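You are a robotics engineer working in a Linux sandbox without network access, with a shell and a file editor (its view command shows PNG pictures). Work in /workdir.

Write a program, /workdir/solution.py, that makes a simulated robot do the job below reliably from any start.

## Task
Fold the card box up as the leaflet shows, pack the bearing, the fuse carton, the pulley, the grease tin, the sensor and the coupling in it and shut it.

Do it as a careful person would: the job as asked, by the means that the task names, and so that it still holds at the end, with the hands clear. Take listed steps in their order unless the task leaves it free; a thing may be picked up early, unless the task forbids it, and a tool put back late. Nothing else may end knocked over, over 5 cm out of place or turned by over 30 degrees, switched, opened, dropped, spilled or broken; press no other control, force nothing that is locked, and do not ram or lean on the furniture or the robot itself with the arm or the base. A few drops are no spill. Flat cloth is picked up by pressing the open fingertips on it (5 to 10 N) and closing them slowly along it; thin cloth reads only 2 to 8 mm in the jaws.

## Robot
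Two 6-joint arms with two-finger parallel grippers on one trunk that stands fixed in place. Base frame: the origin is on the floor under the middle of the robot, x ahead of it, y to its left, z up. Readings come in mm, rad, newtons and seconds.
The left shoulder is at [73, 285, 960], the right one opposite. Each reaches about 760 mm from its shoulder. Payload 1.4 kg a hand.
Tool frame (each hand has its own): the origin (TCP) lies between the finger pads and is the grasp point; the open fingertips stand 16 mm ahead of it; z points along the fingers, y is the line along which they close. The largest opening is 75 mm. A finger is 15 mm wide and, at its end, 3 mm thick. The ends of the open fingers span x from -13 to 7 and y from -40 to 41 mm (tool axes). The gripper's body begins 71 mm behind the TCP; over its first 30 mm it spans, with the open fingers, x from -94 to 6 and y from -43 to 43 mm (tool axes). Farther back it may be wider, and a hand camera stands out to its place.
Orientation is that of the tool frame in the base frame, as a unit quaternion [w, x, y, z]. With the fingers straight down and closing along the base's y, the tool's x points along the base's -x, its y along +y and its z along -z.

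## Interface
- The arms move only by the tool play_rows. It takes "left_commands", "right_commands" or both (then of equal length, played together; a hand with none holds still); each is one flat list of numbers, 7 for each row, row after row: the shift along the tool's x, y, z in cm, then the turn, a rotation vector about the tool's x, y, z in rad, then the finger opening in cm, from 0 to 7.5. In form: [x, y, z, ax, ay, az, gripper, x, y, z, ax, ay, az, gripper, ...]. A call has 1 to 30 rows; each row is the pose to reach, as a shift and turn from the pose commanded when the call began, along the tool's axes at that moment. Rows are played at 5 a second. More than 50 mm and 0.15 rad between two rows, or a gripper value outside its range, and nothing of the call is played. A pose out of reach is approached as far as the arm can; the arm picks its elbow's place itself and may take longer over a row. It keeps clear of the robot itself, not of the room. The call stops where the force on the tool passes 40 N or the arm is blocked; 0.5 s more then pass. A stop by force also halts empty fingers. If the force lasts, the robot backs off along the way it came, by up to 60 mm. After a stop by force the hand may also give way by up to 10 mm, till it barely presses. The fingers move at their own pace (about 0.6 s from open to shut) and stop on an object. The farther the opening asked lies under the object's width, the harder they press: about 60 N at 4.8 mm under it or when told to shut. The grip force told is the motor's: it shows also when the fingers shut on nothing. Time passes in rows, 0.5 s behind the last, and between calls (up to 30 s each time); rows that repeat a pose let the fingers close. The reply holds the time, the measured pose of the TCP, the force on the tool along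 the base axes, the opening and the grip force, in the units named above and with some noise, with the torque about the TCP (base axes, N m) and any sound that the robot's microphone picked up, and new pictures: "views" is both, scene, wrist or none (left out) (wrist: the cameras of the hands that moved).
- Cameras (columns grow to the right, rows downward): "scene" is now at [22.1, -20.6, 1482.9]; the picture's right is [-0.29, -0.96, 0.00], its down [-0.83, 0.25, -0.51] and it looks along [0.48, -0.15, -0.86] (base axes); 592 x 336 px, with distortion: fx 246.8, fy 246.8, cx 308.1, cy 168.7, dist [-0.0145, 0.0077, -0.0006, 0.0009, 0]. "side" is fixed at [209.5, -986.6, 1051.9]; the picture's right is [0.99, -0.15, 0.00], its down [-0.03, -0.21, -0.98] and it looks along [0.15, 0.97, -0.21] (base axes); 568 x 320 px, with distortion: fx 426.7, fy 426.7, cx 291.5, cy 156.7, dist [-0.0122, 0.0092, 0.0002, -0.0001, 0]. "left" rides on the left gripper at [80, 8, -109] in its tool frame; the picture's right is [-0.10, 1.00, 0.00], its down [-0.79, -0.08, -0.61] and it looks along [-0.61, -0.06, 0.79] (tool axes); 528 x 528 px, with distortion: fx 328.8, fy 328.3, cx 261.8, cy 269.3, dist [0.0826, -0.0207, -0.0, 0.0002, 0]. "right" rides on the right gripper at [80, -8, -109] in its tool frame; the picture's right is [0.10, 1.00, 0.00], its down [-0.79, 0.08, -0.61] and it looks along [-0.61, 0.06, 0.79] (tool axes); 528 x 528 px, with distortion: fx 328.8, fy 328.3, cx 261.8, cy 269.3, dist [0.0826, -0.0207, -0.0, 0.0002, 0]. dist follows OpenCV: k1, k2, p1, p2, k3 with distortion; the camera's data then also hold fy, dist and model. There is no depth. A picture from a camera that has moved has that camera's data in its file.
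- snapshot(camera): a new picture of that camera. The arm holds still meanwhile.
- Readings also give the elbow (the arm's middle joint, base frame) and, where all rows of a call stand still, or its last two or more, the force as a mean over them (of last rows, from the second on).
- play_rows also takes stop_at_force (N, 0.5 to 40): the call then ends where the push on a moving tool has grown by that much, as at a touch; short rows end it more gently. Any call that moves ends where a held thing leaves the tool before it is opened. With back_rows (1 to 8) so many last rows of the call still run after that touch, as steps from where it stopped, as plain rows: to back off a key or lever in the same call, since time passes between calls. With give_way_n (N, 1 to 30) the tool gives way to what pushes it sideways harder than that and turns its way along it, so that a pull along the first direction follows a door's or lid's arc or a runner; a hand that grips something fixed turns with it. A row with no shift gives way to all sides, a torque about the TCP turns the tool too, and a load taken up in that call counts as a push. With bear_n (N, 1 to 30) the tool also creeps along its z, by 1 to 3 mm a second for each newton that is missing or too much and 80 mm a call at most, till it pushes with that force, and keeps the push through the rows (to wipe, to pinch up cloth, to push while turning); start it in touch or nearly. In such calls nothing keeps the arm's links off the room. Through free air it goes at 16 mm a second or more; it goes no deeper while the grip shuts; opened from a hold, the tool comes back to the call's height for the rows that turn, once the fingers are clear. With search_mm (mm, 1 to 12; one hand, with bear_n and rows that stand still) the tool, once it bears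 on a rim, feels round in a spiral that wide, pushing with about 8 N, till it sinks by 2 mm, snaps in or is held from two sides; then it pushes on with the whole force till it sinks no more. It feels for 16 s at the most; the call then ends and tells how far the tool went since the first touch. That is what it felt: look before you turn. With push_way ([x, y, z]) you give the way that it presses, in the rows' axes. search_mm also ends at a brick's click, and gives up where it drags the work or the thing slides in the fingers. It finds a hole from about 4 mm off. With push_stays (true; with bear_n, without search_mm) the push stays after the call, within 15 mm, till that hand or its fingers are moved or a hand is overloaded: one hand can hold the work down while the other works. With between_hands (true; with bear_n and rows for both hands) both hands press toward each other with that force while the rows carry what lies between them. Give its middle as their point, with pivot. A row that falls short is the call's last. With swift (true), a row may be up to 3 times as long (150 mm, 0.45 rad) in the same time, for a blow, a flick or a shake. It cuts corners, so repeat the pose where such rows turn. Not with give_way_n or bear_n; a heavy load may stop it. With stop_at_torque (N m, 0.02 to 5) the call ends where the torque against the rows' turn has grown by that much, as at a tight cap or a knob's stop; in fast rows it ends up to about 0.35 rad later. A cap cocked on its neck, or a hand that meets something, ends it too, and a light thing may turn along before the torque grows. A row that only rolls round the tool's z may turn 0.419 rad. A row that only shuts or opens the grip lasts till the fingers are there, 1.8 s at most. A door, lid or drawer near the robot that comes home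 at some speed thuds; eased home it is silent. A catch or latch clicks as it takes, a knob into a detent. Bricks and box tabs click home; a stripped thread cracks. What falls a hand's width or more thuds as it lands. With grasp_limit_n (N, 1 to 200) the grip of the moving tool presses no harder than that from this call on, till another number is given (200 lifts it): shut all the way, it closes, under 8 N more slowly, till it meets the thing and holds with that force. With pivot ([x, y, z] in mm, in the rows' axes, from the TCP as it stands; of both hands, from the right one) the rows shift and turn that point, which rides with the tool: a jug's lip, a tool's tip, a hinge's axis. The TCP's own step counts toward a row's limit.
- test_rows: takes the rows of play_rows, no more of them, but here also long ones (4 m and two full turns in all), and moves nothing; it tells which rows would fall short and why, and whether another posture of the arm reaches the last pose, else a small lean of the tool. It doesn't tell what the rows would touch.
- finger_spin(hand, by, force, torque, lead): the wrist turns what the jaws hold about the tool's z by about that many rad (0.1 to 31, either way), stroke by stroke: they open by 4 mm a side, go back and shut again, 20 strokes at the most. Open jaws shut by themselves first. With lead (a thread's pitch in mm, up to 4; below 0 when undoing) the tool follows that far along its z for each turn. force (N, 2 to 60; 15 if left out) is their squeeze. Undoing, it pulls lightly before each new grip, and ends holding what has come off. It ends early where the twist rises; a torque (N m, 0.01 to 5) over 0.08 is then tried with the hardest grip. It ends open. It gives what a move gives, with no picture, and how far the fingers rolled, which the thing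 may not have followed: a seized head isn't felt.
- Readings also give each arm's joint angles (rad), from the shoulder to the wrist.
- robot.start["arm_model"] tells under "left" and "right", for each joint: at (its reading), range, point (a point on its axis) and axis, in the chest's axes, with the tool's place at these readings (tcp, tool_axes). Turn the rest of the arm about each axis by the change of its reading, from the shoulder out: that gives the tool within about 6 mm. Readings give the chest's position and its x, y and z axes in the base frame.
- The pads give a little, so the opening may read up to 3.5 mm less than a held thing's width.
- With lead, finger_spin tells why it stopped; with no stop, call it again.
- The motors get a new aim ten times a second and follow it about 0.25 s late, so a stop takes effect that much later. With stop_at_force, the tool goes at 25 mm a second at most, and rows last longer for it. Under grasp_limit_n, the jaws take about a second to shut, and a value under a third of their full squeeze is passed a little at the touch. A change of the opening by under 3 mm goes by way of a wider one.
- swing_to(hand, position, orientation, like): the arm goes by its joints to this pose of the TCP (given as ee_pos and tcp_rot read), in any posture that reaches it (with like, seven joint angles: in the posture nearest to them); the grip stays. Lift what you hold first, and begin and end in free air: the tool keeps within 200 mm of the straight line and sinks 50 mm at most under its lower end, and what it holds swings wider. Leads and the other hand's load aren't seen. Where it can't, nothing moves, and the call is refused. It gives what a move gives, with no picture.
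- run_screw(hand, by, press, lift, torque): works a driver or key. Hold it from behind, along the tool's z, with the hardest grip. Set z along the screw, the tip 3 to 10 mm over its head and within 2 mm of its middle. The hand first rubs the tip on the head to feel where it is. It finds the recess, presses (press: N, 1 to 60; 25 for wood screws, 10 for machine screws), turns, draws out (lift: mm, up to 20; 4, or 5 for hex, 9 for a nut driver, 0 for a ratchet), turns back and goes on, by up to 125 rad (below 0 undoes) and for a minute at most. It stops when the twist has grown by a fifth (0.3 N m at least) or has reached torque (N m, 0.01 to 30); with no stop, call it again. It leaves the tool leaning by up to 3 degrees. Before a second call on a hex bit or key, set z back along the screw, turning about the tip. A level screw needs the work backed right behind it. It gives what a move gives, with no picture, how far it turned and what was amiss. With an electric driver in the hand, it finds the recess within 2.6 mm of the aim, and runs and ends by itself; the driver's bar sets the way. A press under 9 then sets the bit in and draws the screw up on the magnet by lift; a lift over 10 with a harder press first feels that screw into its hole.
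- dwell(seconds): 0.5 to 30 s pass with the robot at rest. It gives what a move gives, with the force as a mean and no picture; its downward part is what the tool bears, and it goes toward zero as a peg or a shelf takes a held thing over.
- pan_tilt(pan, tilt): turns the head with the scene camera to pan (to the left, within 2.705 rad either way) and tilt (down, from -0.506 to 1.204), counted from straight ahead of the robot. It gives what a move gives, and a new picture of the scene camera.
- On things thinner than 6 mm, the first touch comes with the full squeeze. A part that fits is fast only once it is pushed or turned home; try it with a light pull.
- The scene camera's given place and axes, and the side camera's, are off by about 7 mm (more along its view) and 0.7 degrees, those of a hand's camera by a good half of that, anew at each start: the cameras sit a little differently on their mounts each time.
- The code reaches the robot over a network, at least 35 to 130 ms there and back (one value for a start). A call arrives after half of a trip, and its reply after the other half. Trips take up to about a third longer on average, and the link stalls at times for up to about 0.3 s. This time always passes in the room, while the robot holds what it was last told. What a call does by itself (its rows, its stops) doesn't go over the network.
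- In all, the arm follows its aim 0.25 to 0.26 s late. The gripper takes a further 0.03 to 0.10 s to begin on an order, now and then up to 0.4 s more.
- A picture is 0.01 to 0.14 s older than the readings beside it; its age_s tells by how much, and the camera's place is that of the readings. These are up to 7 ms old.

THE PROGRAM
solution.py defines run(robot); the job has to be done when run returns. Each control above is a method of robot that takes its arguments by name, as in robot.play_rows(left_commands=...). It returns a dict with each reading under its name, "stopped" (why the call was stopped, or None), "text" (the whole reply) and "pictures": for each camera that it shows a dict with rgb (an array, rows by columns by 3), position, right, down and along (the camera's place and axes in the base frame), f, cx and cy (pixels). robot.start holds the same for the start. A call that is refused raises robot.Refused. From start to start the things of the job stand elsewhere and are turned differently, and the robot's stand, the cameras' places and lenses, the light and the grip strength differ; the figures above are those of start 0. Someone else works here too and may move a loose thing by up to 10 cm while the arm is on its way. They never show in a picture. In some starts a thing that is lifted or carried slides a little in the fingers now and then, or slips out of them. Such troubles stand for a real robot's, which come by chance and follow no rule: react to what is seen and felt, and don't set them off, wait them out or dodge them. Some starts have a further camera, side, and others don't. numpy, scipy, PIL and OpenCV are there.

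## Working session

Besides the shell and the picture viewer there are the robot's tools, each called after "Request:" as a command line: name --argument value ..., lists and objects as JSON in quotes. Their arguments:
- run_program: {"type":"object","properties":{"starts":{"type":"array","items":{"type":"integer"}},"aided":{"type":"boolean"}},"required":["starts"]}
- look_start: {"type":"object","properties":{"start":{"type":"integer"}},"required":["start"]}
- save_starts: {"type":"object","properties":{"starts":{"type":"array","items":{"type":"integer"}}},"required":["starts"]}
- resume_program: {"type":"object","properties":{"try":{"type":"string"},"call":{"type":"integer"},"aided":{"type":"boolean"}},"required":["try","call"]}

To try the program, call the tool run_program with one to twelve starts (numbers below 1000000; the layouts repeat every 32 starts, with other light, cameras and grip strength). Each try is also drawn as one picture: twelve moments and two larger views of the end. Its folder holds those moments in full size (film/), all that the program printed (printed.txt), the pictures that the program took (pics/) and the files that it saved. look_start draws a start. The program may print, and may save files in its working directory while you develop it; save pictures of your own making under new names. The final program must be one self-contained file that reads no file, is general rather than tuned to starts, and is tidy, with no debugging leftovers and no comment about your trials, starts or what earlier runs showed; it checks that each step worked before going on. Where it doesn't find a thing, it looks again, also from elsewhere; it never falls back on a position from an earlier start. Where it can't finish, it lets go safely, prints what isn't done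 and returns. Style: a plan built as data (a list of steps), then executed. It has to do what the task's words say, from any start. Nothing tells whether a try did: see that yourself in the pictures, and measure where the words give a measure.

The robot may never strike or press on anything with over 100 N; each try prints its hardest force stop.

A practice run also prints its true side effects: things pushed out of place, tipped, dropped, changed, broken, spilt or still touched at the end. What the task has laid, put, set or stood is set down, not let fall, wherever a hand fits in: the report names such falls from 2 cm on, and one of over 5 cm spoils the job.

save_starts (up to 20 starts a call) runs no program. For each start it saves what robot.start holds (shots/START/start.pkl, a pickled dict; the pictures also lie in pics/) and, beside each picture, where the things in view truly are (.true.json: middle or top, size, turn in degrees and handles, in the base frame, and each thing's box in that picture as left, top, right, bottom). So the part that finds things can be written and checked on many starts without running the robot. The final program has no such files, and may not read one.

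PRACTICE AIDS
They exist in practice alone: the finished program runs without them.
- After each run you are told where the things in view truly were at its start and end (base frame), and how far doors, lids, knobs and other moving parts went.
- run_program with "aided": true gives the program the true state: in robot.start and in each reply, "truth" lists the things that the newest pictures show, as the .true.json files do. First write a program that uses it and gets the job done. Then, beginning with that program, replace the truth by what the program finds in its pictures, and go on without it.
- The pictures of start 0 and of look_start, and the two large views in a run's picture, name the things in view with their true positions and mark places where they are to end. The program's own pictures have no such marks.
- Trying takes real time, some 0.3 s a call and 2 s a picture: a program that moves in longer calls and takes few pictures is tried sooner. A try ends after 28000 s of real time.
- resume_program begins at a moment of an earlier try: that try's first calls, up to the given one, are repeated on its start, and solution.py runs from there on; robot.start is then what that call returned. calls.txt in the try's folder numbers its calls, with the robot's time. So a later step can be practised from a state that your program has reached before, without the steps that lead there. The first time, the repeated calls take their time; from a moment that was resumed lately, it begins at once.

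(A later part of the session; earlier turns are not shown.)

View /tmp/a.png

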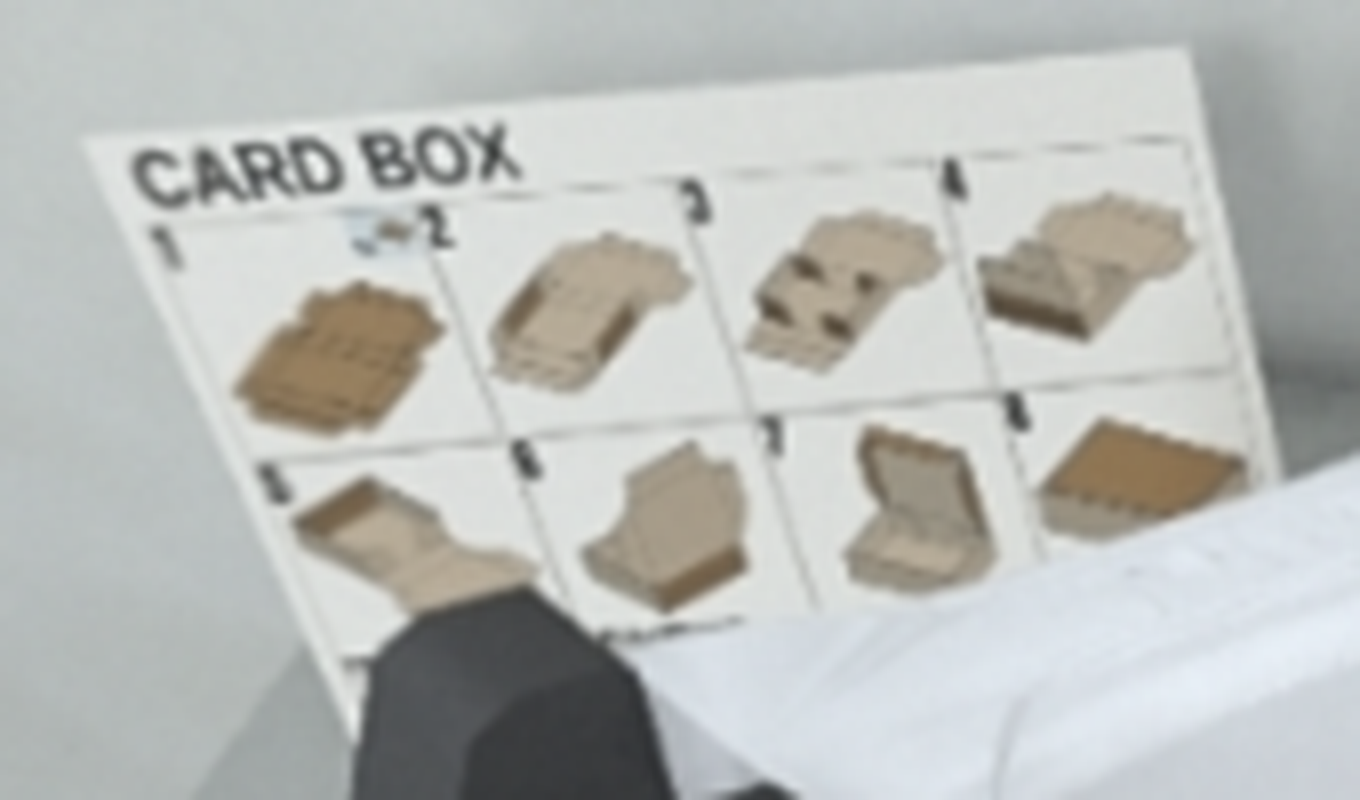

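```bash
mkdir -p /workdir/dev && cd /workdir && cat > dev/base0.py <<'EOF'
import numpy as np, time, pickle, os
from scipy.spatial.transform import Rotation as Rot
from PIL import Image
np.set_printoptions(precision=2,suppress=True,linewidth=200)
def q2R(q): return Rot.from_quat([q[1],q[2],q[3],q[0]]).as_matrix()
def R2q(R):
    q=Rot.from_matrix(R).as_quat(); return [float(q[3]),float(q[0]),float(q[1]),float(q[2])]
def rx(a): return Rot.from_rotvec([np.radians(a),0,0]).as_matrix()
def ry(a): return Rot.from_rotvec([0,np.radians(a),0]).as_matrix()
def rz(a): return Rot.from_rotvec([0,0,np.radians(a)]).as_matrix()
DOWN=np.diag([-1.,1,-1])
class Rob:
    def __init__(s,robot):
        s.r=robot; s.last=robot.start
        s.cmd={h:s.pose(h) for h in('left','right')}
        s.grip={h:s.last[h+'_grip_width'] for h in('left','right')}
    def pose(s,h): return np.array(s.last[h+'_ee_pos'],float),q2R(s.last[h+'_tcp_rot'])
    def rows(s,h,p,R,g,n):
        p0,R0=s.cmd[h]; d=R0.T@(np.array(p)-p0); w=Rot.from_matrix(R0.T@R).as_rotvec()
        out=[]
        for i in range(1,n+1):
            out+=list(d*i/n/10)+list(w*i/n)+[g/10]
        return [float(x) for x in out]
    def go(s,h,p,R=None,g=None,step=30,**kw):
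        if R is None:R=s.cmd[h][1]
        if g is None:g=s.grip[h]
        p0,R0=s.cmd[h]
        n=int(max(1,np.ceil(np.linalg.norm(p-p0)/step),np.ceil(Rot.from_matrix(R0.T@R).magnitude()/0.13)))
        s.last=s.r.play_rows(**{h+'_commands':s.rows(h,p,R,g,n)},**kw)
        s.cmd[h]=(np.array(p,float),R); s.grip[h]=g
        if s.last['stopped']: print('STOP',s.last['stopped'])
        q,Q=s.pose(h); print(h,'to',np.array(p),'err',q-p,np.degrees(Rot.from_matrix(Q@R.T).as_rotvec()),'F',s.last[h+'_wrist_force'],'t',s.last['time_s'])
        return s.last
EOF
python3 -c "
import pickle,numpy as np
d=pickle.load(open(f'shots/3/start.pkl','rb'))
from PIL import Image
W=Image.new('RGB',(1160,870))
P=d['pictures']
W.paste(Image.fromarray(P['scene']['rgb']),(0,0));W.paste(Image.fromarray(P['side']['rgb']),(592,0));W.paste(Image.fromarray(P['left']['rgb']),(0,340));W.paste(Image.fromarray(P['right']['rgb']),(592,340));W.save('/tmp/a.png')
print({k:v for k,v in P['scene'].items() if k!='rgb'});print({k:v for k,v in P['side'].items() if k!='rgb'})
"
```

```text
{'position': array([  29. ,    8.7, 1474.7]), 'right': array([ 0.1148, -0.9934,  0.    ]), 'down': array([-0.8587, -0.0993, -0.5027]), 'along': array([ 0.4994,  0.0577, -0.8644]), 'f': 269.9, 'cx': 308.1, 'cy': 168.7, 'fy': 269.9, 'dist': array([-0.0145,  0.0077, -0.0006,  0.0009,  0.    ]), 'model': 'radial', 'age_s': 0.047}
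{'position': array([  63.8, 1135.6, 1062. ]), 'right': array([-0.8683, -0.4961,  0.    ]), 'down': array([-0.1048,  0.1834, -0.9774]), 'along': array([ 0.4849, -0.8487, -0.2112]), 'f': 426.7, 'cx': 291.5, 'cy': 156.7, 'fy': 426.7, 'dist': array([-0.0122,  0.0092,  0.0002, -0.0001,  0.    ]), 'model': 'radial', 'age_s': 0.123}
```

View /tmp/a.png

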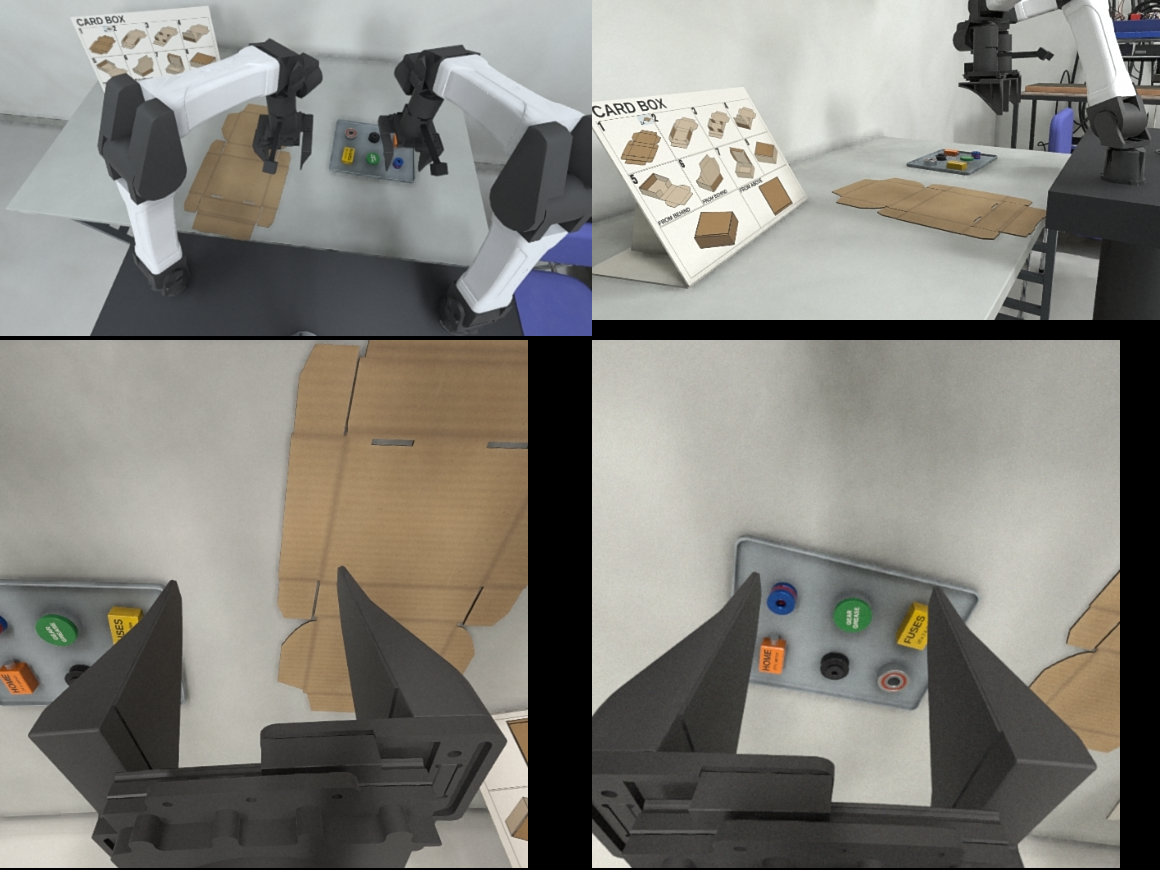

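```bash
cd /workdir && python3 -c "
import pickle,numpy as np
d=pickle.load(open(f'shots/3/start.pkl','rb'));P=d['pictures']
def ray(c,u,v): 
    r=c['along']+c['right']*(u-c['cx'])/c['f']+c['down']*(v-c['cy'])/c['f']; return c['position'],r/np.linalg.norm(r)
def onz(c,u,v,z=740):
    o,r=ray(c,u,v); return o+r*(z-o[2])/r[2]
a=onz(P['side'],98,286);b=onz(P['side'],215,200);print(a,b)
o1,r1=ray(P['side'],152,88);o2,r2=ray(P['scene'],209,6)
t=np.linalg.lstsq(np.c_[r1,-r2],o2-o1,rcond=None)[0];print(o1+r1*t[0],o2+r2*t[1])
for uv in [(8,207),(95,83),(440,75),(490,265),(300,245)]: print(onz(P['scene'],*uv))
"

```

```text
[601.2759767  775.02717211 740.        ] [717.31365195 366.71359444 740.        ]
[ 852.27437583  416.9815106  1007.97045196] [ 849.90328341  414.8285927  1002.00299492]
[225.21200659 910.18979244 740.        ]
[739.34623468 919.35632139 740.        ]
[ 938.07145441 -410.15253015  740.        ]
[ 219.32400316 -446.88610196  740.        ]
[213.82435494  52.08890444 740.        ]
```

```bash
cd /workdir && cat dev/base0.py > solution.py && cat >> solution.py <<'EOF'
def run(robot):
    r=Rob(robot)
    c=np.array([726,596,872.]); n=np.array([-0.85,-0.24,0.47]); u=np.array([0.273,-0.962,0]); up=np.array([0.45,0.13,0.88])
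    R=rz(16)@ry(-42)@DOWN
    r.go('right',np.array([300,-400,1000.]))
    r.go('left',np.array([400,450,1000.]),rz(16)@DOWN)
    for a,b,dist in [(0,0,330),(-140,80,200),(-50,80,200),(50,80,200),(140,80,200),(140,-10,200),(50,-10,200),(-50,-10,200),(-140,-10,200),(-100,-70,230),(100,-70,230)]:
        cam=c+u*a+up*b+n*dist
        r.go('left',cam-R@[80,8,-109],R,views='wrist')
    R=rz(-5)@ry(15)@DOWN
    r.go('left',np.array([400,300,1050.]),R)
    for cam in [(350,257,1150),(250,257,1000),(400,257,1000),(540,245,1000)]:
        r.go('left',np.array(cam)-R@[80,8,-109],R,views='wrist')
    r.go('left',np.array([200,600,1000.]),rz(40)@DOWN,views='both')
EOF
```

```text
(no output)
```

Request:
run_program --starts '[3]' --aided true

```text
start 3: the program ran to its end; ended at 33 s after 19 calls; force stops 0; side effects: none; picture: runs/003_start3/film.png
truly, at the start (base frame, mm): card box middle [377.0, 257.0, 741.0], turned -95.0 degrees; bearing middle [588.0, -80.0, 752.0], turned -178.0 degrees; card box inside top [379.0, 257.0, 743.0], turned -95.0 degrees; fuse carton middle [498.0, -75.0, 753.0], turned 173.0 degrees; pulley middle [584.0, -160.0, 754.0], turned 177.0 degrees; grease tin middle [494.0, -154.0, 753.0], turned -171.0 degrees; sensor middle [575.0, -240.0, 753.0], turned 180.0 degrees; coupling middle [489.0, -234.0, 755.0], turned 177.0 degrees; card box right side middle [368.0, 141.0, 741.0], turned to 0.0 degrees (shut 90.0, open 0.0); card box right front ear middle [266.0, 149.0, 741.0], turned to -0.0 degrees (shut 90.0, open 0.0); card box right back ear middle [468.0, 133.0, 741.0], turned to 0.0 degrees (shut 90.0, open 0.0); card box front wall middle [276.0, 265.0, 741.0], turned to -0.0 degrees (shut 90.0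, open 0.0); spares tray middle [539.0, -157.0, 746.0], turned 177.0 degrees; card box wall top middle [248.0, 267.0, 741.0], turned to -0.0 degrees (shut 90.0, open 0.0); card box inner wall middle [221.0, 269.0, 741.0], turned to -0.0 degrees (shut 90.0, open 0.0); card box back wall middle [478.0, 249.0, 741.0], turned to -0.0 degrees (shut 90.0, open 0.0)
truly, at the end (base frame, mm): card box middle [377.0, 257.0, 741.0], turned -95.0 degrees; bearing middle [588.0, -80.0, 752.0], turned -178.0 degrees; card box inside top [379.0, 257.0, 743.0], turned -95.0 degrees; fuse carton middle [498.0, -75.0, 753.0], turned 173.0 degrees; pulley middle [584.0, -160.0, 754.0], turned 177.0 degrees; grease tin middle [494.0, -154.0, 753.0], turned -171.0 degrees; sensor middle [575.0, -240.0, 753.0], turned 180.0 degrees; coupling middle [489.0, -234.0, 755.0], turned 177.0 degrees; card box left front ear middle [284.0, 381.0, 741.0], turned to -0.0 degrees (shut 90.0, open 0.0); card box inner wall middle [221.0, 269.0, 741.0], turned to -0.0 degrees (shut 90.0, open 0.0); card box wall top middle [248.0, 267.0, 741.0], turned to -0.0 degrees (shut 90.0, open 0.0); card box front wall middle [276.0, 265.0, 741.0], turned to -0.0 degrees (shut 90.0, open 0.0); card box left side middle [386.0, 373.0, 741.0], turned to 0.0 degrees (shut 90.0, open 0.0); card box right front ear middle [266.0, 149.0, 741.0], turned to -0.0 degrees (shut 90.0, open 0.0); spares tray middle [539.0, -157.0, 746.0], turned 177.0 degrees; card box left back ear middle [487.0, 364.0, 741.0], turned to 0.0 degrees (shut 90.0, open 0.0)
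truly, parts that move: card box right side turns from 90 (shut) to 0 (open) degrees: 0 at the start, 0 to 0 on the way, 0 at the end; card box right front ear turns from 90 (shut) to 0 (open) degrees: -0 at the start, -0 to -0 on the way, -0 at the end; card box right back ear turns from 90 (shut) to 0 (open) degrees: 0 at the start, 0 to 0 on the way, 0 at the end; card box front wall turns from 90 (shut) to 0 (open) degrees: -0 at the start, -0 to -0 on the way, -0 at the end; card box wall top turns from 90 (shut) to 0 (open) degrees: -0 at the start, -0 to -0 on the way, -0 at the end; card box inner wall turns from 90 (shut) to 0 (open) degrees: -0 at the start, -0 to -0 on the way, -0 at the end; card box back wall turns from 90 (shut) to 0 (open) degrees: -0 at the start, -0 to -0 on the way, -0 at the end; card box right lid wing turns from 90 (shut) to 0 (open) degrees: 0 at the start, 0 to 0 on the way, 0 at the end
right to [ 300. -400. 1000.] err [-0.5 -1.9 -5.2] [-0.46  1.03  0.12] F [-2.1, 1.9, -3.0] t 2.2
left to [ 400.  450. 1000.] err [  3.3 -15.6  -3.1] [ 1.05 -2.51 -0.94] F [-5.8, -1.2, -4.0] t 5.4
left to [574.96 545.6  999.63] err [ -5.56 -21.3    4.37] [ 0.67 -0.52 -0.87] F [0.5, 0.4, 2.2] t 7.4
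left to [ 683.24  721.88 1008.93] err [ -82.94 -154.18    3.07] [ 1.3  -2.3  -0.24] F [-4.5, -3.2, -0.9] t 8.4
left to [ 707.81  635.3  1008.93] err [ -89.41 -154.7   -17.53] [-0.37  0.73 -1.2 ] F [7.6, 3.2, 3.6] t 9.5
left to [ 735.11  539.1  1008.93] err [ -88.81 -155.2     1.07] [ 0.24 -1.79 -1.23] F [-5.6, 0.6, -2.5] t 10.9
left to [ 759.68  452.52 1008.93] err [ -98.58 -118.82    1.67] [ 0.08 -2.17 -1.31] F [-3.5, 0.2, -0.8] t 11.9
left to [719.18 440.82 929.73] err [-103.78 -116.42  -21.83] [-0.02  1.66 -1.15] F [7.8, -0.3, -0.3] t 13.1
left to [694.61 527.4  929.73] err [ -96.01 -116.2    -9.53] [ 0.13 -0.23 -0.2 ] F [5.6, 0.8, 1.7] t 14.2
left to [667.31 623.6  929.73] err [-101.11 -118.2   -14.33] [ 0.03  0.01 -0.35] F [-1.6, -1.2, -0.9] t 15.6
left to [642.74 710.18 929.73] err [ -98.74 -119.38   -4.73] [ 0.59 -0.9  -0.19] F [-2.6, -1.8, -0.4] t 16.8
left to [601.16 656.7  891.03] err [ -98.36 -115.8   -16.13] [-0.45  0.24 -1.15] F [3.4, 3.0, 1.0] t 17.9
left to [655.76 464.3  891.03] err [-101.16 -116.1   -11.13] [ 0.07 -0.56 -1.23] F [-0.8, 0.4, 0.2] t 19.9
left to [ 400.  300. 1050.] err [-52.7 -80.6 -48.8] [  1.17 -11.62   2.79] F [-1.1, -0.2, -1.6] t 22.4
left to [ 398.18  244.75 1024.01] err [-51.88 -77.45 -42.41] [  1.53 -11.06   2.64] F [-4.2, 2.9, -2.2] t 23.6
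left to [298.18 244.75 874.01] err [-11.98 -81.95 -56.01] [  1.03 -12.07   2.69] F [-0.4, -0.1, 0.8] t 25.6
left to [448.18 244.75 874.01] err [-18.28 -75.05 -29.41] [  0.83 -12.29   3.06] F [-5.1, 1.4, 0.6] t 27.1
left to [588.18 232.75 874.01] err [-62.68 -74.95 -15.21] [ -1.29 -19.09   3.27] F [-9.0, 1.9, -2.7] t 28.3
left to [ 200.  600. 1000.] err [-126.9  -90.7  -95.5] [  1.21 -11.04   3.02] F [0.6, -3.5, -1.5] t 32.7
```

```bash
cd /workdir && ls -R runs/003_start3 | head -80; cat runs/003_start3/calls.txt | cut -c1-300 | head -30; cat > dev/mont.py <<'EOF'
import sys
from PIL import Image, ImageDraw
out=sys.argv[1]; cols=int(sys.argv[2]); fs=sys.argv[3:]
rot=False; sc=1
while fs and fs[0].startswith('-'):
    if fs[0]=='-r': rot=True
    else: sc=float(fs[0][2:])
    fs=fs[1:]
ims=[Image.open(f).convert('RGB') for f in fs]
if rot: ims=[i.rotate(180) if i.width==i.height else i for i in ims]
ims=[i.resize((int(i.width*sc),int(i.height*sc)),Image.LANCZOS) for i in ims]
w=max(i.width for i in ims);h=max(i.height for i in ims)
W=Image.new('RGB',(w*cols,h*((len(ims)+cols-1)//cols)))
for k,(i,f) in enumerate(zip(ims,fs)):
    ImageDraw.Draw(i).text((3,3),f.split('/')[-1][:-4],fill=(255,0,0))
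    W.paste(i,((k%cols)*w,(k//cols)*h))
W.save(out)
EOF
python3 dev/mont.py /tmp/a.png 4 -r -s0.8 runs/003_start3/pics/*left.png
```

```text
runs/003_start3:
calls.txt
film
film.png
pics
printed.txt
solution.py

runs/003_start3/film:
00_0s.png
01_5s.png
02_5s.png
03_11s.png
04_17s.png
05_17s.png
06_22s.png
07_22s.png
08_28s.png
09_33s.png
10_33s.png
11_33s.png

runs/003_start3/pics:
000_left.json
000_left.png
000_right.json
000_right.png
000_scene.json
000_scene.png
000_side.json
000_side.png
004_left.json
004_left.png
005_left.json
005_left.png
006_left.json
006_left.png
007_left.json
007_left.png
009_left.json
009_left.png
010_left.json
010_left.png
011_left.json
011_left.png
012_left.json
012_left.png
013_left.json
013_left.png
015_left.json
015_left.png
016_left.json
016_left.png
019_left.json
019_left.png
020_left.json
020_left.png
021_left.json
021_left.png
022_left.json
022_left.png
024_left.json
024_left.png
024_scene.json
024_scene.png
1 2.2 s play_rows
2 5.4 s play_rows
3 7.4 s play_rows
4 8.4 s play_rows
5 9.5 s play_rows
6 10.9 s play_rows
7 11.9 s play_rows
8 13.1 s play_rows
9 14.2 s play_rows
10 15.6 s play_rows
11 16.8 s play_rows
12 17.9 s play_rows
13 19.9 s play_rows
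14 22.4 s play_rows
15 23.6 s play_rows
16 25.6 s play_rows
17 27.1 s play_rows
18 28.3 s play_rows
19 32.7 s play_rows
```

View /tmp/a.png

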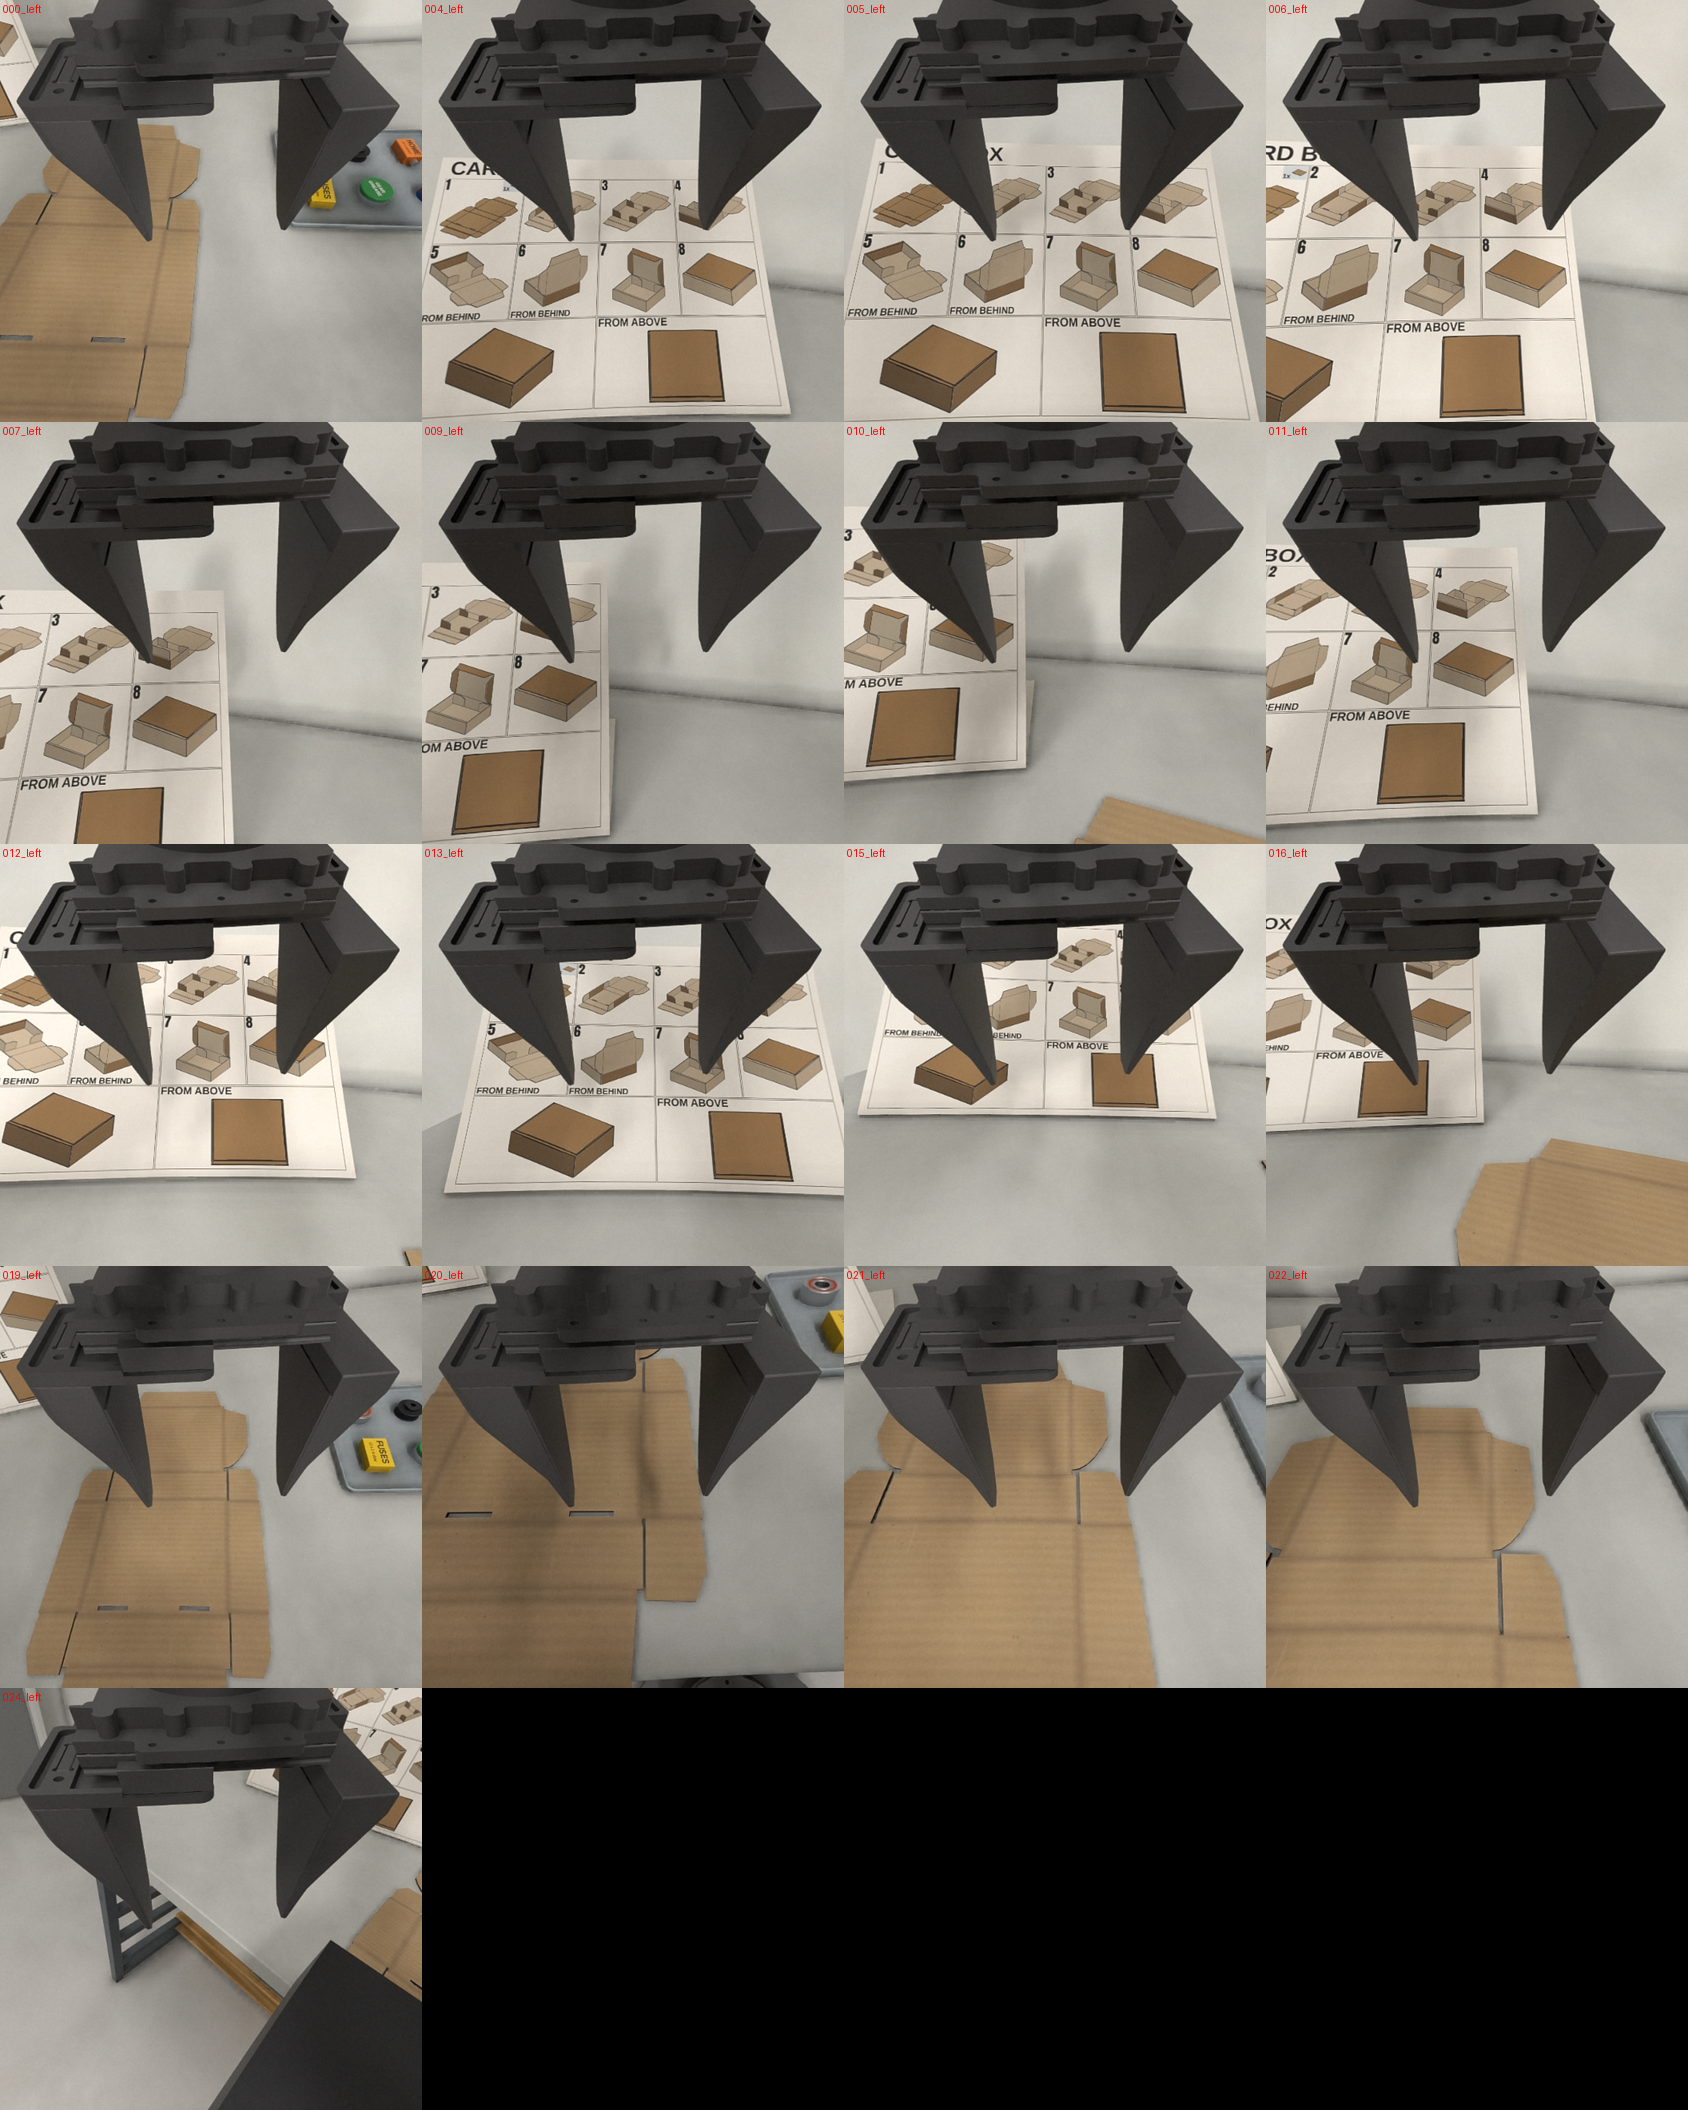

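```bash
cd /workdir && python3 -c "
from PIL import Image
P='runs/003_start3/pics/'
def c(n,b): return Image.open(P+n+'_left.png').convert('RGB').rotate(180).crop(b).resize((440,400),Image.LANCZOS)
def B(x,y,col,row,w=110): 
    x=(x-col*422)/0.8;y=(y-row*422)/0.8; return (int(x-w/2),int(y-w/2.2),int(x+w/2),int(y+w/2.2))
ims=[c('005',B(910,200,2,0)),c('011',B(1298,598,3,1)),c('009',B(462,622,1,1)),c('011',B(1475,598,3,1)),c('005',B(905,270,2,0,120)),c('006',B(1340,278,3,0,120)),c('007',B(78,730,0,1,120)),c('007',B(175,725,0,1,130))]
W=Image.new('RGB',(1760,800))
for i,m in enumerate(ims):W.paste(m,((i%4)*440,(i//4)*400))
W.save('/tmp/a.png')
"
```

```text
(no output)
```

View /tmp/a.png

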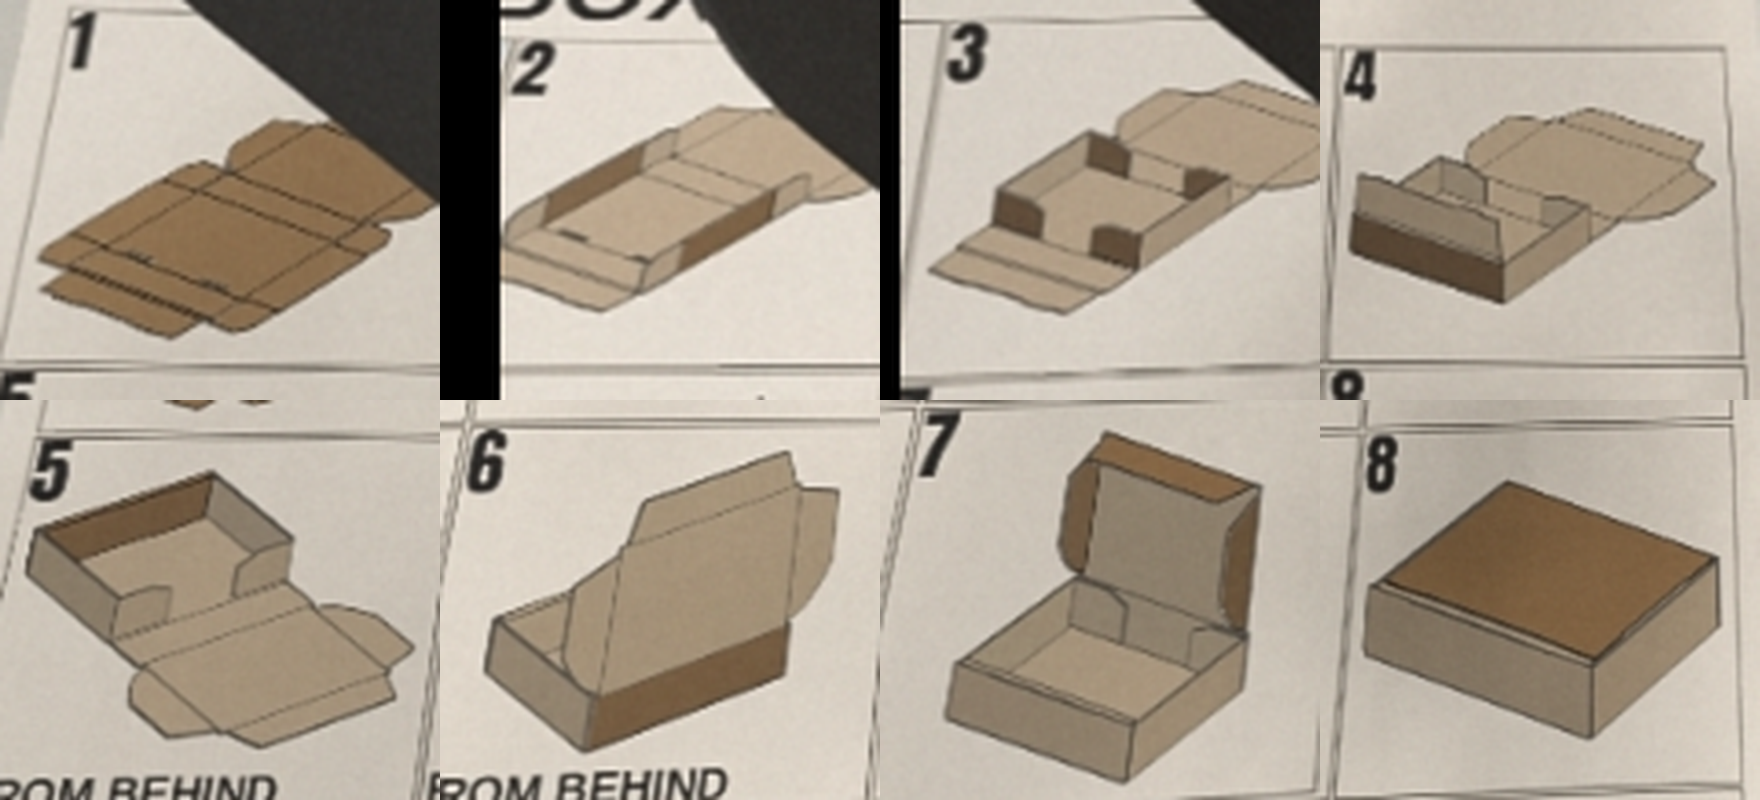

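```bash
cd /workdir && cat >> dev/base0.py <<'EOF'
class Kin:
    def __init__(s,start,h):
        m=start['arm_model'][h]; I=[0,1,3,4,5,6]; s.I=I
        s.q0=np.array(m['at'])[I]; s.lim=np.array(m['range'])[I]
        C=np.array(start['chest axes']).T; c=np.array(start['chest position'])
        s.pt=np.array(m['point'])[I]@C.T+c; s.ax=np.array(m['axis'])[I]@C.T; s.ax/=np.linalg.norm(s.ax,axis=1)[:,None]
        s.p0=C@np.array(m['tcp'])+c; s.R0=Rot.from_matrix(C@np.array(m['tool_axes']).T).as_matrix()
    def fk(s,q,jac=False):
        R=np.eye(3);t=np.zeros(3);A=[];P=[]
        for i in range(6):
            A.append(R@s.ax[i]);P.append(R@s.pt[i]+t)
            a=s.ax[i];th=q[i]-s.q0[i];K=np.array([[0,-a[2],a[1]],[a[2],0,-a[0]],[-a[1],a[0],0]])
            Q=np.eye(3)+np.sin(th)*K+(1-np.cos(th))*K@K
            t=t+R@(s.pt[i]-Q@s.pt[i]);R=R@Q
        p=R@s.p0+t
        if not jac: return p,R@s.R0
        A=np.array(A);P=np.array(P)
        return p,R@s.R0,np.vstack([np.cross(A,p-P).T,A.T]),P
    def ik(s,p,R,q):
        q=np.array(q,float)
        for it in range(60):
            a,B,J,_=s.fk(q,True); e=np.r_[p-a,200*Rot.from_matrix(R@B.T).as_rotvec()]
            if np.abs(e).max()<0.01:break
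            J=J.copy();J[3:]*=200
            d=np.linalg.solve(J.T@J+25*np.eye(6),J.T@e); d*=min(1,0.4/np.abs(d).max())
            q=np.clip(q+d,s.lim[:,0],s.lim[:,1])
        return q,np.abs(e).max()
class Logger:
    def __init__(s,robot): s.robot=robot; s.start=robot.start; s.log=[('start',{},robot.start)]; s.Refused=robot.Refused
    def __getattr__(s,n):
        def f(**kw):
            r=getattr(s.robot,n)(**kw); s.log.append((n,kw,r)); return r
        return f
    def save(s,extra=None): pickle.dump((s.log,extra),open('log.pkl','wb'))
EOF
cat dev/base0.py > solution.py && cat >> solution.py <<'EOF'
def run(robot):
    L=Logger(robot); r=Rob(L); rng=np.random.default_rng(0); C=[]
    K={h:Kin(robot.start,h) for h in('left','right')}
    def go(h,p,R=None,**kw):
        r.go(h,np.array(p,float),R,**kw); C.append((len(L.log)-1,h,r.cmd[h]))
    def dw(h,t=1.0):
        r.last=L.dwell(seconds=t); C.append((len(L.log)-1,h,r.cmd[h])); print('  dwell',r.pose(h)[0]-r.cmd[h][0],r.last[h+'_wrist_force'])
    go('right',[300,-400,1000]); print(r.last['text']); print(r.last.keys())
    go('left',[380,200,880],DOWN); dw('left'); dw('left',3)
    for ax in range(3):
        for sg in (1,-1):
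            for k in range(7):
                d=np.zeros(3);d[ax]=4*sg
                go('left',r.cmd['left'][0]+d)
    for i in range(24):
        while True:
            p=np.array([rng.uniform(300,480),rng.uniform(130,330),rng.uniform(820,930)])
            R=rz(rng.uniform(-70,70))@ry(rng.uniform(-25,25))@rx(rng.uniform(-25,25))@DOWN
            q,e=K['left'].ik(p,R,K['left'].q0)
            if e<0.1 and np.all(np.minimum(q-K['left'].lim[:,0],K['left'].lim[:,1]-q)>0.08):break
        go('left',p,R); dw('left',0.5); L.snapshot(camera='left')
    print(L.test_rows(left_commands=[0,0,5,0,0,0,7.5,0,0,50,0,0,0,7.5])['text'])
    go('left',[380,200,850],DOWN,g=0)
    go('left',[380,200,740],DOWN,stop_at_force=8); print(r.last['text'])
    L.save(C)
EOF
```

```text
(no output)
```

Request:
run_program --starts '[3]' --aided true

```text
start 3: the program ran to its end; ended at 132 s after 121 calls; force stops 0; side effects: spares is still touched; picture: runs/004_start3/film.png
truly, at the start (base frame, mm): card box middle [377.0, 257.0, 741.0], turned -95.0 degrees; bearing middle [588.0, -80.0, 752.0], turned -178.0 degrees; card box inside top [379.0, 257.0, 743.0], turned -95.0 degrees; fuse carton middle [498.0, -75.0, 753.0], turned 173.0 degrees; pulley middle [584.0, -160.0, 754.0], turned 177.0 degrees; grease tin middle [494.0, -154.0, 753.0], turned -171.0 degrees; sensor middle [575.0, -240.0, 753.0], turned 180.0 degrees; coupling middle [489.0, -234.0, 755.0], turned 177.0 degrees; card box right side middle [368.0, 141.0, 741.0], turned to 0.0 degrees (shut 90.0, open 0.0); card box right front ear middle [266.0, 149.0, 741.0], turned to -0.0 degrees (shut 90.0, open 0.0); card box right back ear middle [468.0, 133.0, 741.0], turned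 to 0.0 degrees (shut 90.0, open 0.0); card box front wall middle [276.0, 265.0, 741.0], turned to -0.0 degrees (shut 90.0, open 0.0); spares tray middle [539.0, -157.0, 746.0], turned 177.0 degrees; card box wall top middle [248.0, 267.0, 741.0], turned to -0.0 degrees (shut 90.0, open 0.0); card box inner wall middle [221.0, 269.0, 741.0], turned to -0.0 degrees (shut 90.0, open 0.0); card box back wall middle [478.0, 249.0, 741.0], turned to -0.0 degrees (shut 90.0, open 0.0)
truly, at the end (base frame, mm): card box middle [377.0, 257.0, 741.0], turned -95.0 degrees; bearing middle [588.0, -80.0, 752.0], turned -178.0 degrees; card box inside top [379.0, 257.0, 743.0], turned -95.0 degrees; fuse carton middle [498.0, -75.0, 753.0], turned 173.0 degrees; pulley middle [584.0, -160.0, 754.0], turned 177.0 degrees; grease tin middle [494.0, -154.0, 753.0], turned -171.0 degrees; sensor middle [575.0, -240.0, 753.0], turned 180.0 degrees; coupling middle [489.0, -234.0, 755.0], turned 177.0 degrees; card box right side middle [368.0, 141.0, 742.0], turned to 0.0 degrees (shut 90.0, open 0.0); card box back wall middle [478.0, 249.0, 741.0], turned to 0.0 degrees (shut 90.0, open 0.0); card box right back ear middle [468.0, 133.0, 742.0], turned to 0.0 degrees (shut 90.0, open 0.0); card box front wall middle [276.0, 265.0, 741.0], turned to 0.0 degrees (shut 90.0, open 0.0); card box right front ear middle [266.0, 149.0, 742.0], turned to -0.0 degrees (shut 90.0, open 0.0); card box wall top middle [248.0, 267.0, 742.0], turned to -0.0 degrees (shut 90.0, open 0.0); card box left side middle [386.0, 373.0, 742.0], turned to 0.0 degrees (shut 90.0, open 0.0); card box inner wall middle [221.0, 269.0, 742.0], turned to -0.0 degrees (shut 90.0, open 0.0)
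truly, parts that move: card box right side turns from 90 (shut) to 0 (open) degrees: 0 at the start, 0 to 0 on the way, 0 at the end; card box right front ear turns from 90 (shut) to 0 (open) degrees: -0 at the start, -0 to -0 on the way, -0 at the end; card box right back ear turns from 90 (shut) to 0 (open) degrees: 0 at the start, 0 to 0 on the way, 0 at the end; card box front wall turns from 90 (shut) to 0 (open) degrees: -0 at the start, -0 to -0 on the way, 0 at the end; card box wall top turns from 90 (shut) to 0 (open) degrees: -0 at the start, -0 to -0 on the way, -0 at the end; card box inner wall turns from 90 (shut) to 0 (open) degrees: -0 at the start, -0 to -0 on the way, -0 at the end; card box back wall turns from 90 (shut) to 0 (open) degrees: -0 at the start, -0 to -0 on the way, 0 at the end; card box right lid wing turns from 90 (shut) to 0 (open) degrees: 0 at the start, 0 to 0 on the way, 0 at the end
2, -0.7] t 104.3
  dwell [-0.57 -3.29 -3.24] [2.9, -0.3, -0.4]
left to [301.79 203.01 828.65] err [-3.79 -0.21 -0.75] [-0.31  1.1   0.29] F [2.9, -0.9, -1.1] t 107.0
  dwell [-4.09 -0.11 -0.75] [2.1, -0.5, -0.3]
left to [469.88 155.36 915.13] err [ 1.72 -1.16  3.67] [ 0.12 -0.88  0.04] F [-6.2, 3.1, -1.3] t 111.0
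  dwell [ 2.12 -1.06  3.87] [-4.3, 1.3, -0.6]
left to [387.99 325.29 905.33] err [ 0.71 -2.59 -4.13] [-0.42  1.24 -0.85] F [3.5, -0.1, 0.7] t 114.1
  dwell [ 0.81 -2.59 -4.53] [1.4, -1.0, -1.0]
left to [458.64 232.14 857.87] err [0.86 4.06 6.13] [ 0.52 -0.41  0.16] F [1.9, 0.6, 0.9] t 118.3
  dwell [0.56 4.16 5.73] [1.4, 0.6, 1.3]
left to [454.93 179.43 835.54] err [1.47 2.77 2.86] [ 0.51 -0.94  0.67] F [-4.1, 0.4, 0.4] t 121.4
  dwell [1.67 2.77 2.86] [-3.6, 0.4, 0.0]
left to [371.2  312.05 881.75] err [-0.7  -2.55 -1.85] [-0.59  1.15  0.15] F [4.0, -0.4, -0.8] t 124.2
  dwell [-0.7  -2.65 -1.95] [1.5, -0.5, 0.7]
left hand would fall short: row 2 (row 2: joint 2 at its end (1 is at the shoulder); short by 5.0 mm and 0.0 rad; no clear posture reaches the last pose from here; it does with the tool turned by [0.052, -0.262, 0.0] rad about the base axes)
left to [380. 200. 850.] err [1.3 3.5 2.3] [ 0.34 -0.8  -0.11] F [-4.4, 1.6, -0.4] t 126.7
STOP stopped in row 4 (left hand): the force on the tool changed by as much as was asked; the commanded pose now lies on the row's line, as far along as the tool got
left to [380. 200. 740.] err [ 4.1  2.9 17.5] [ 0.34 -0.46 -0.11] F [-0.1, -0.8, 1.3] t 131.9
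time_s: 131.9
left_ee_pos: [384.1, 202.9, 757.5]
left_tcp_rot: [0.004, 0.001, 1.0, 0.003]
left_wrist_force: [-0.1, -0.8, 1.3]
left_wrist_torque: [0.02, 0.0, 0.0]
left_grip_width: 0.0
left_grasp_force: 38.8
left_joint angles: [0.262, 0.691, 0.0, 1.836, 0.607, 1.58, 0.26]
left_elbow: [242.0, 250.9, 1164.0]
right_ee_pos: [301.2, -403.2, 998.3]
right_tcp_rot: [0.006, 0.004, 1.0, 0.002]
right_wrist_force: [0.0, -0.7, 0.5]
right_wrist_torque: [-0.02, 0.02, 0.04]
right_grip_width: 75.0
right_grasp_force: 0.0
right_joint angles: [-0.353, 0.112, 0.0, 1.634, 1.388, 1.562, -0.344]
right_elbow: [105.9, -316.9, 1222.0]
left joints allow a turn about the tool's z of: [2.443, -1.745]
chest position: [-0.1, -0.1, 960.1]
chest axes: [[1.0, 0.0, 0.0], [0.0, 1.0, 0.0], [0.0, 0.0, 1.0]]
head pan, tilt: [0.115, 1.044]
stopped in row 4 (left hand): the force on the tool changed by as much as was asked; the commanded pose now lies on the row's line, as far along as the tool got
```

```bash
ls /workdir/runs/*/ | tail -12
```

```text
pics
printed.txt
solution.py

/workdir/runs/004_start3/:
calls.txt
film
film.png
log.pkl
pics
printed.txt
solution.py
```

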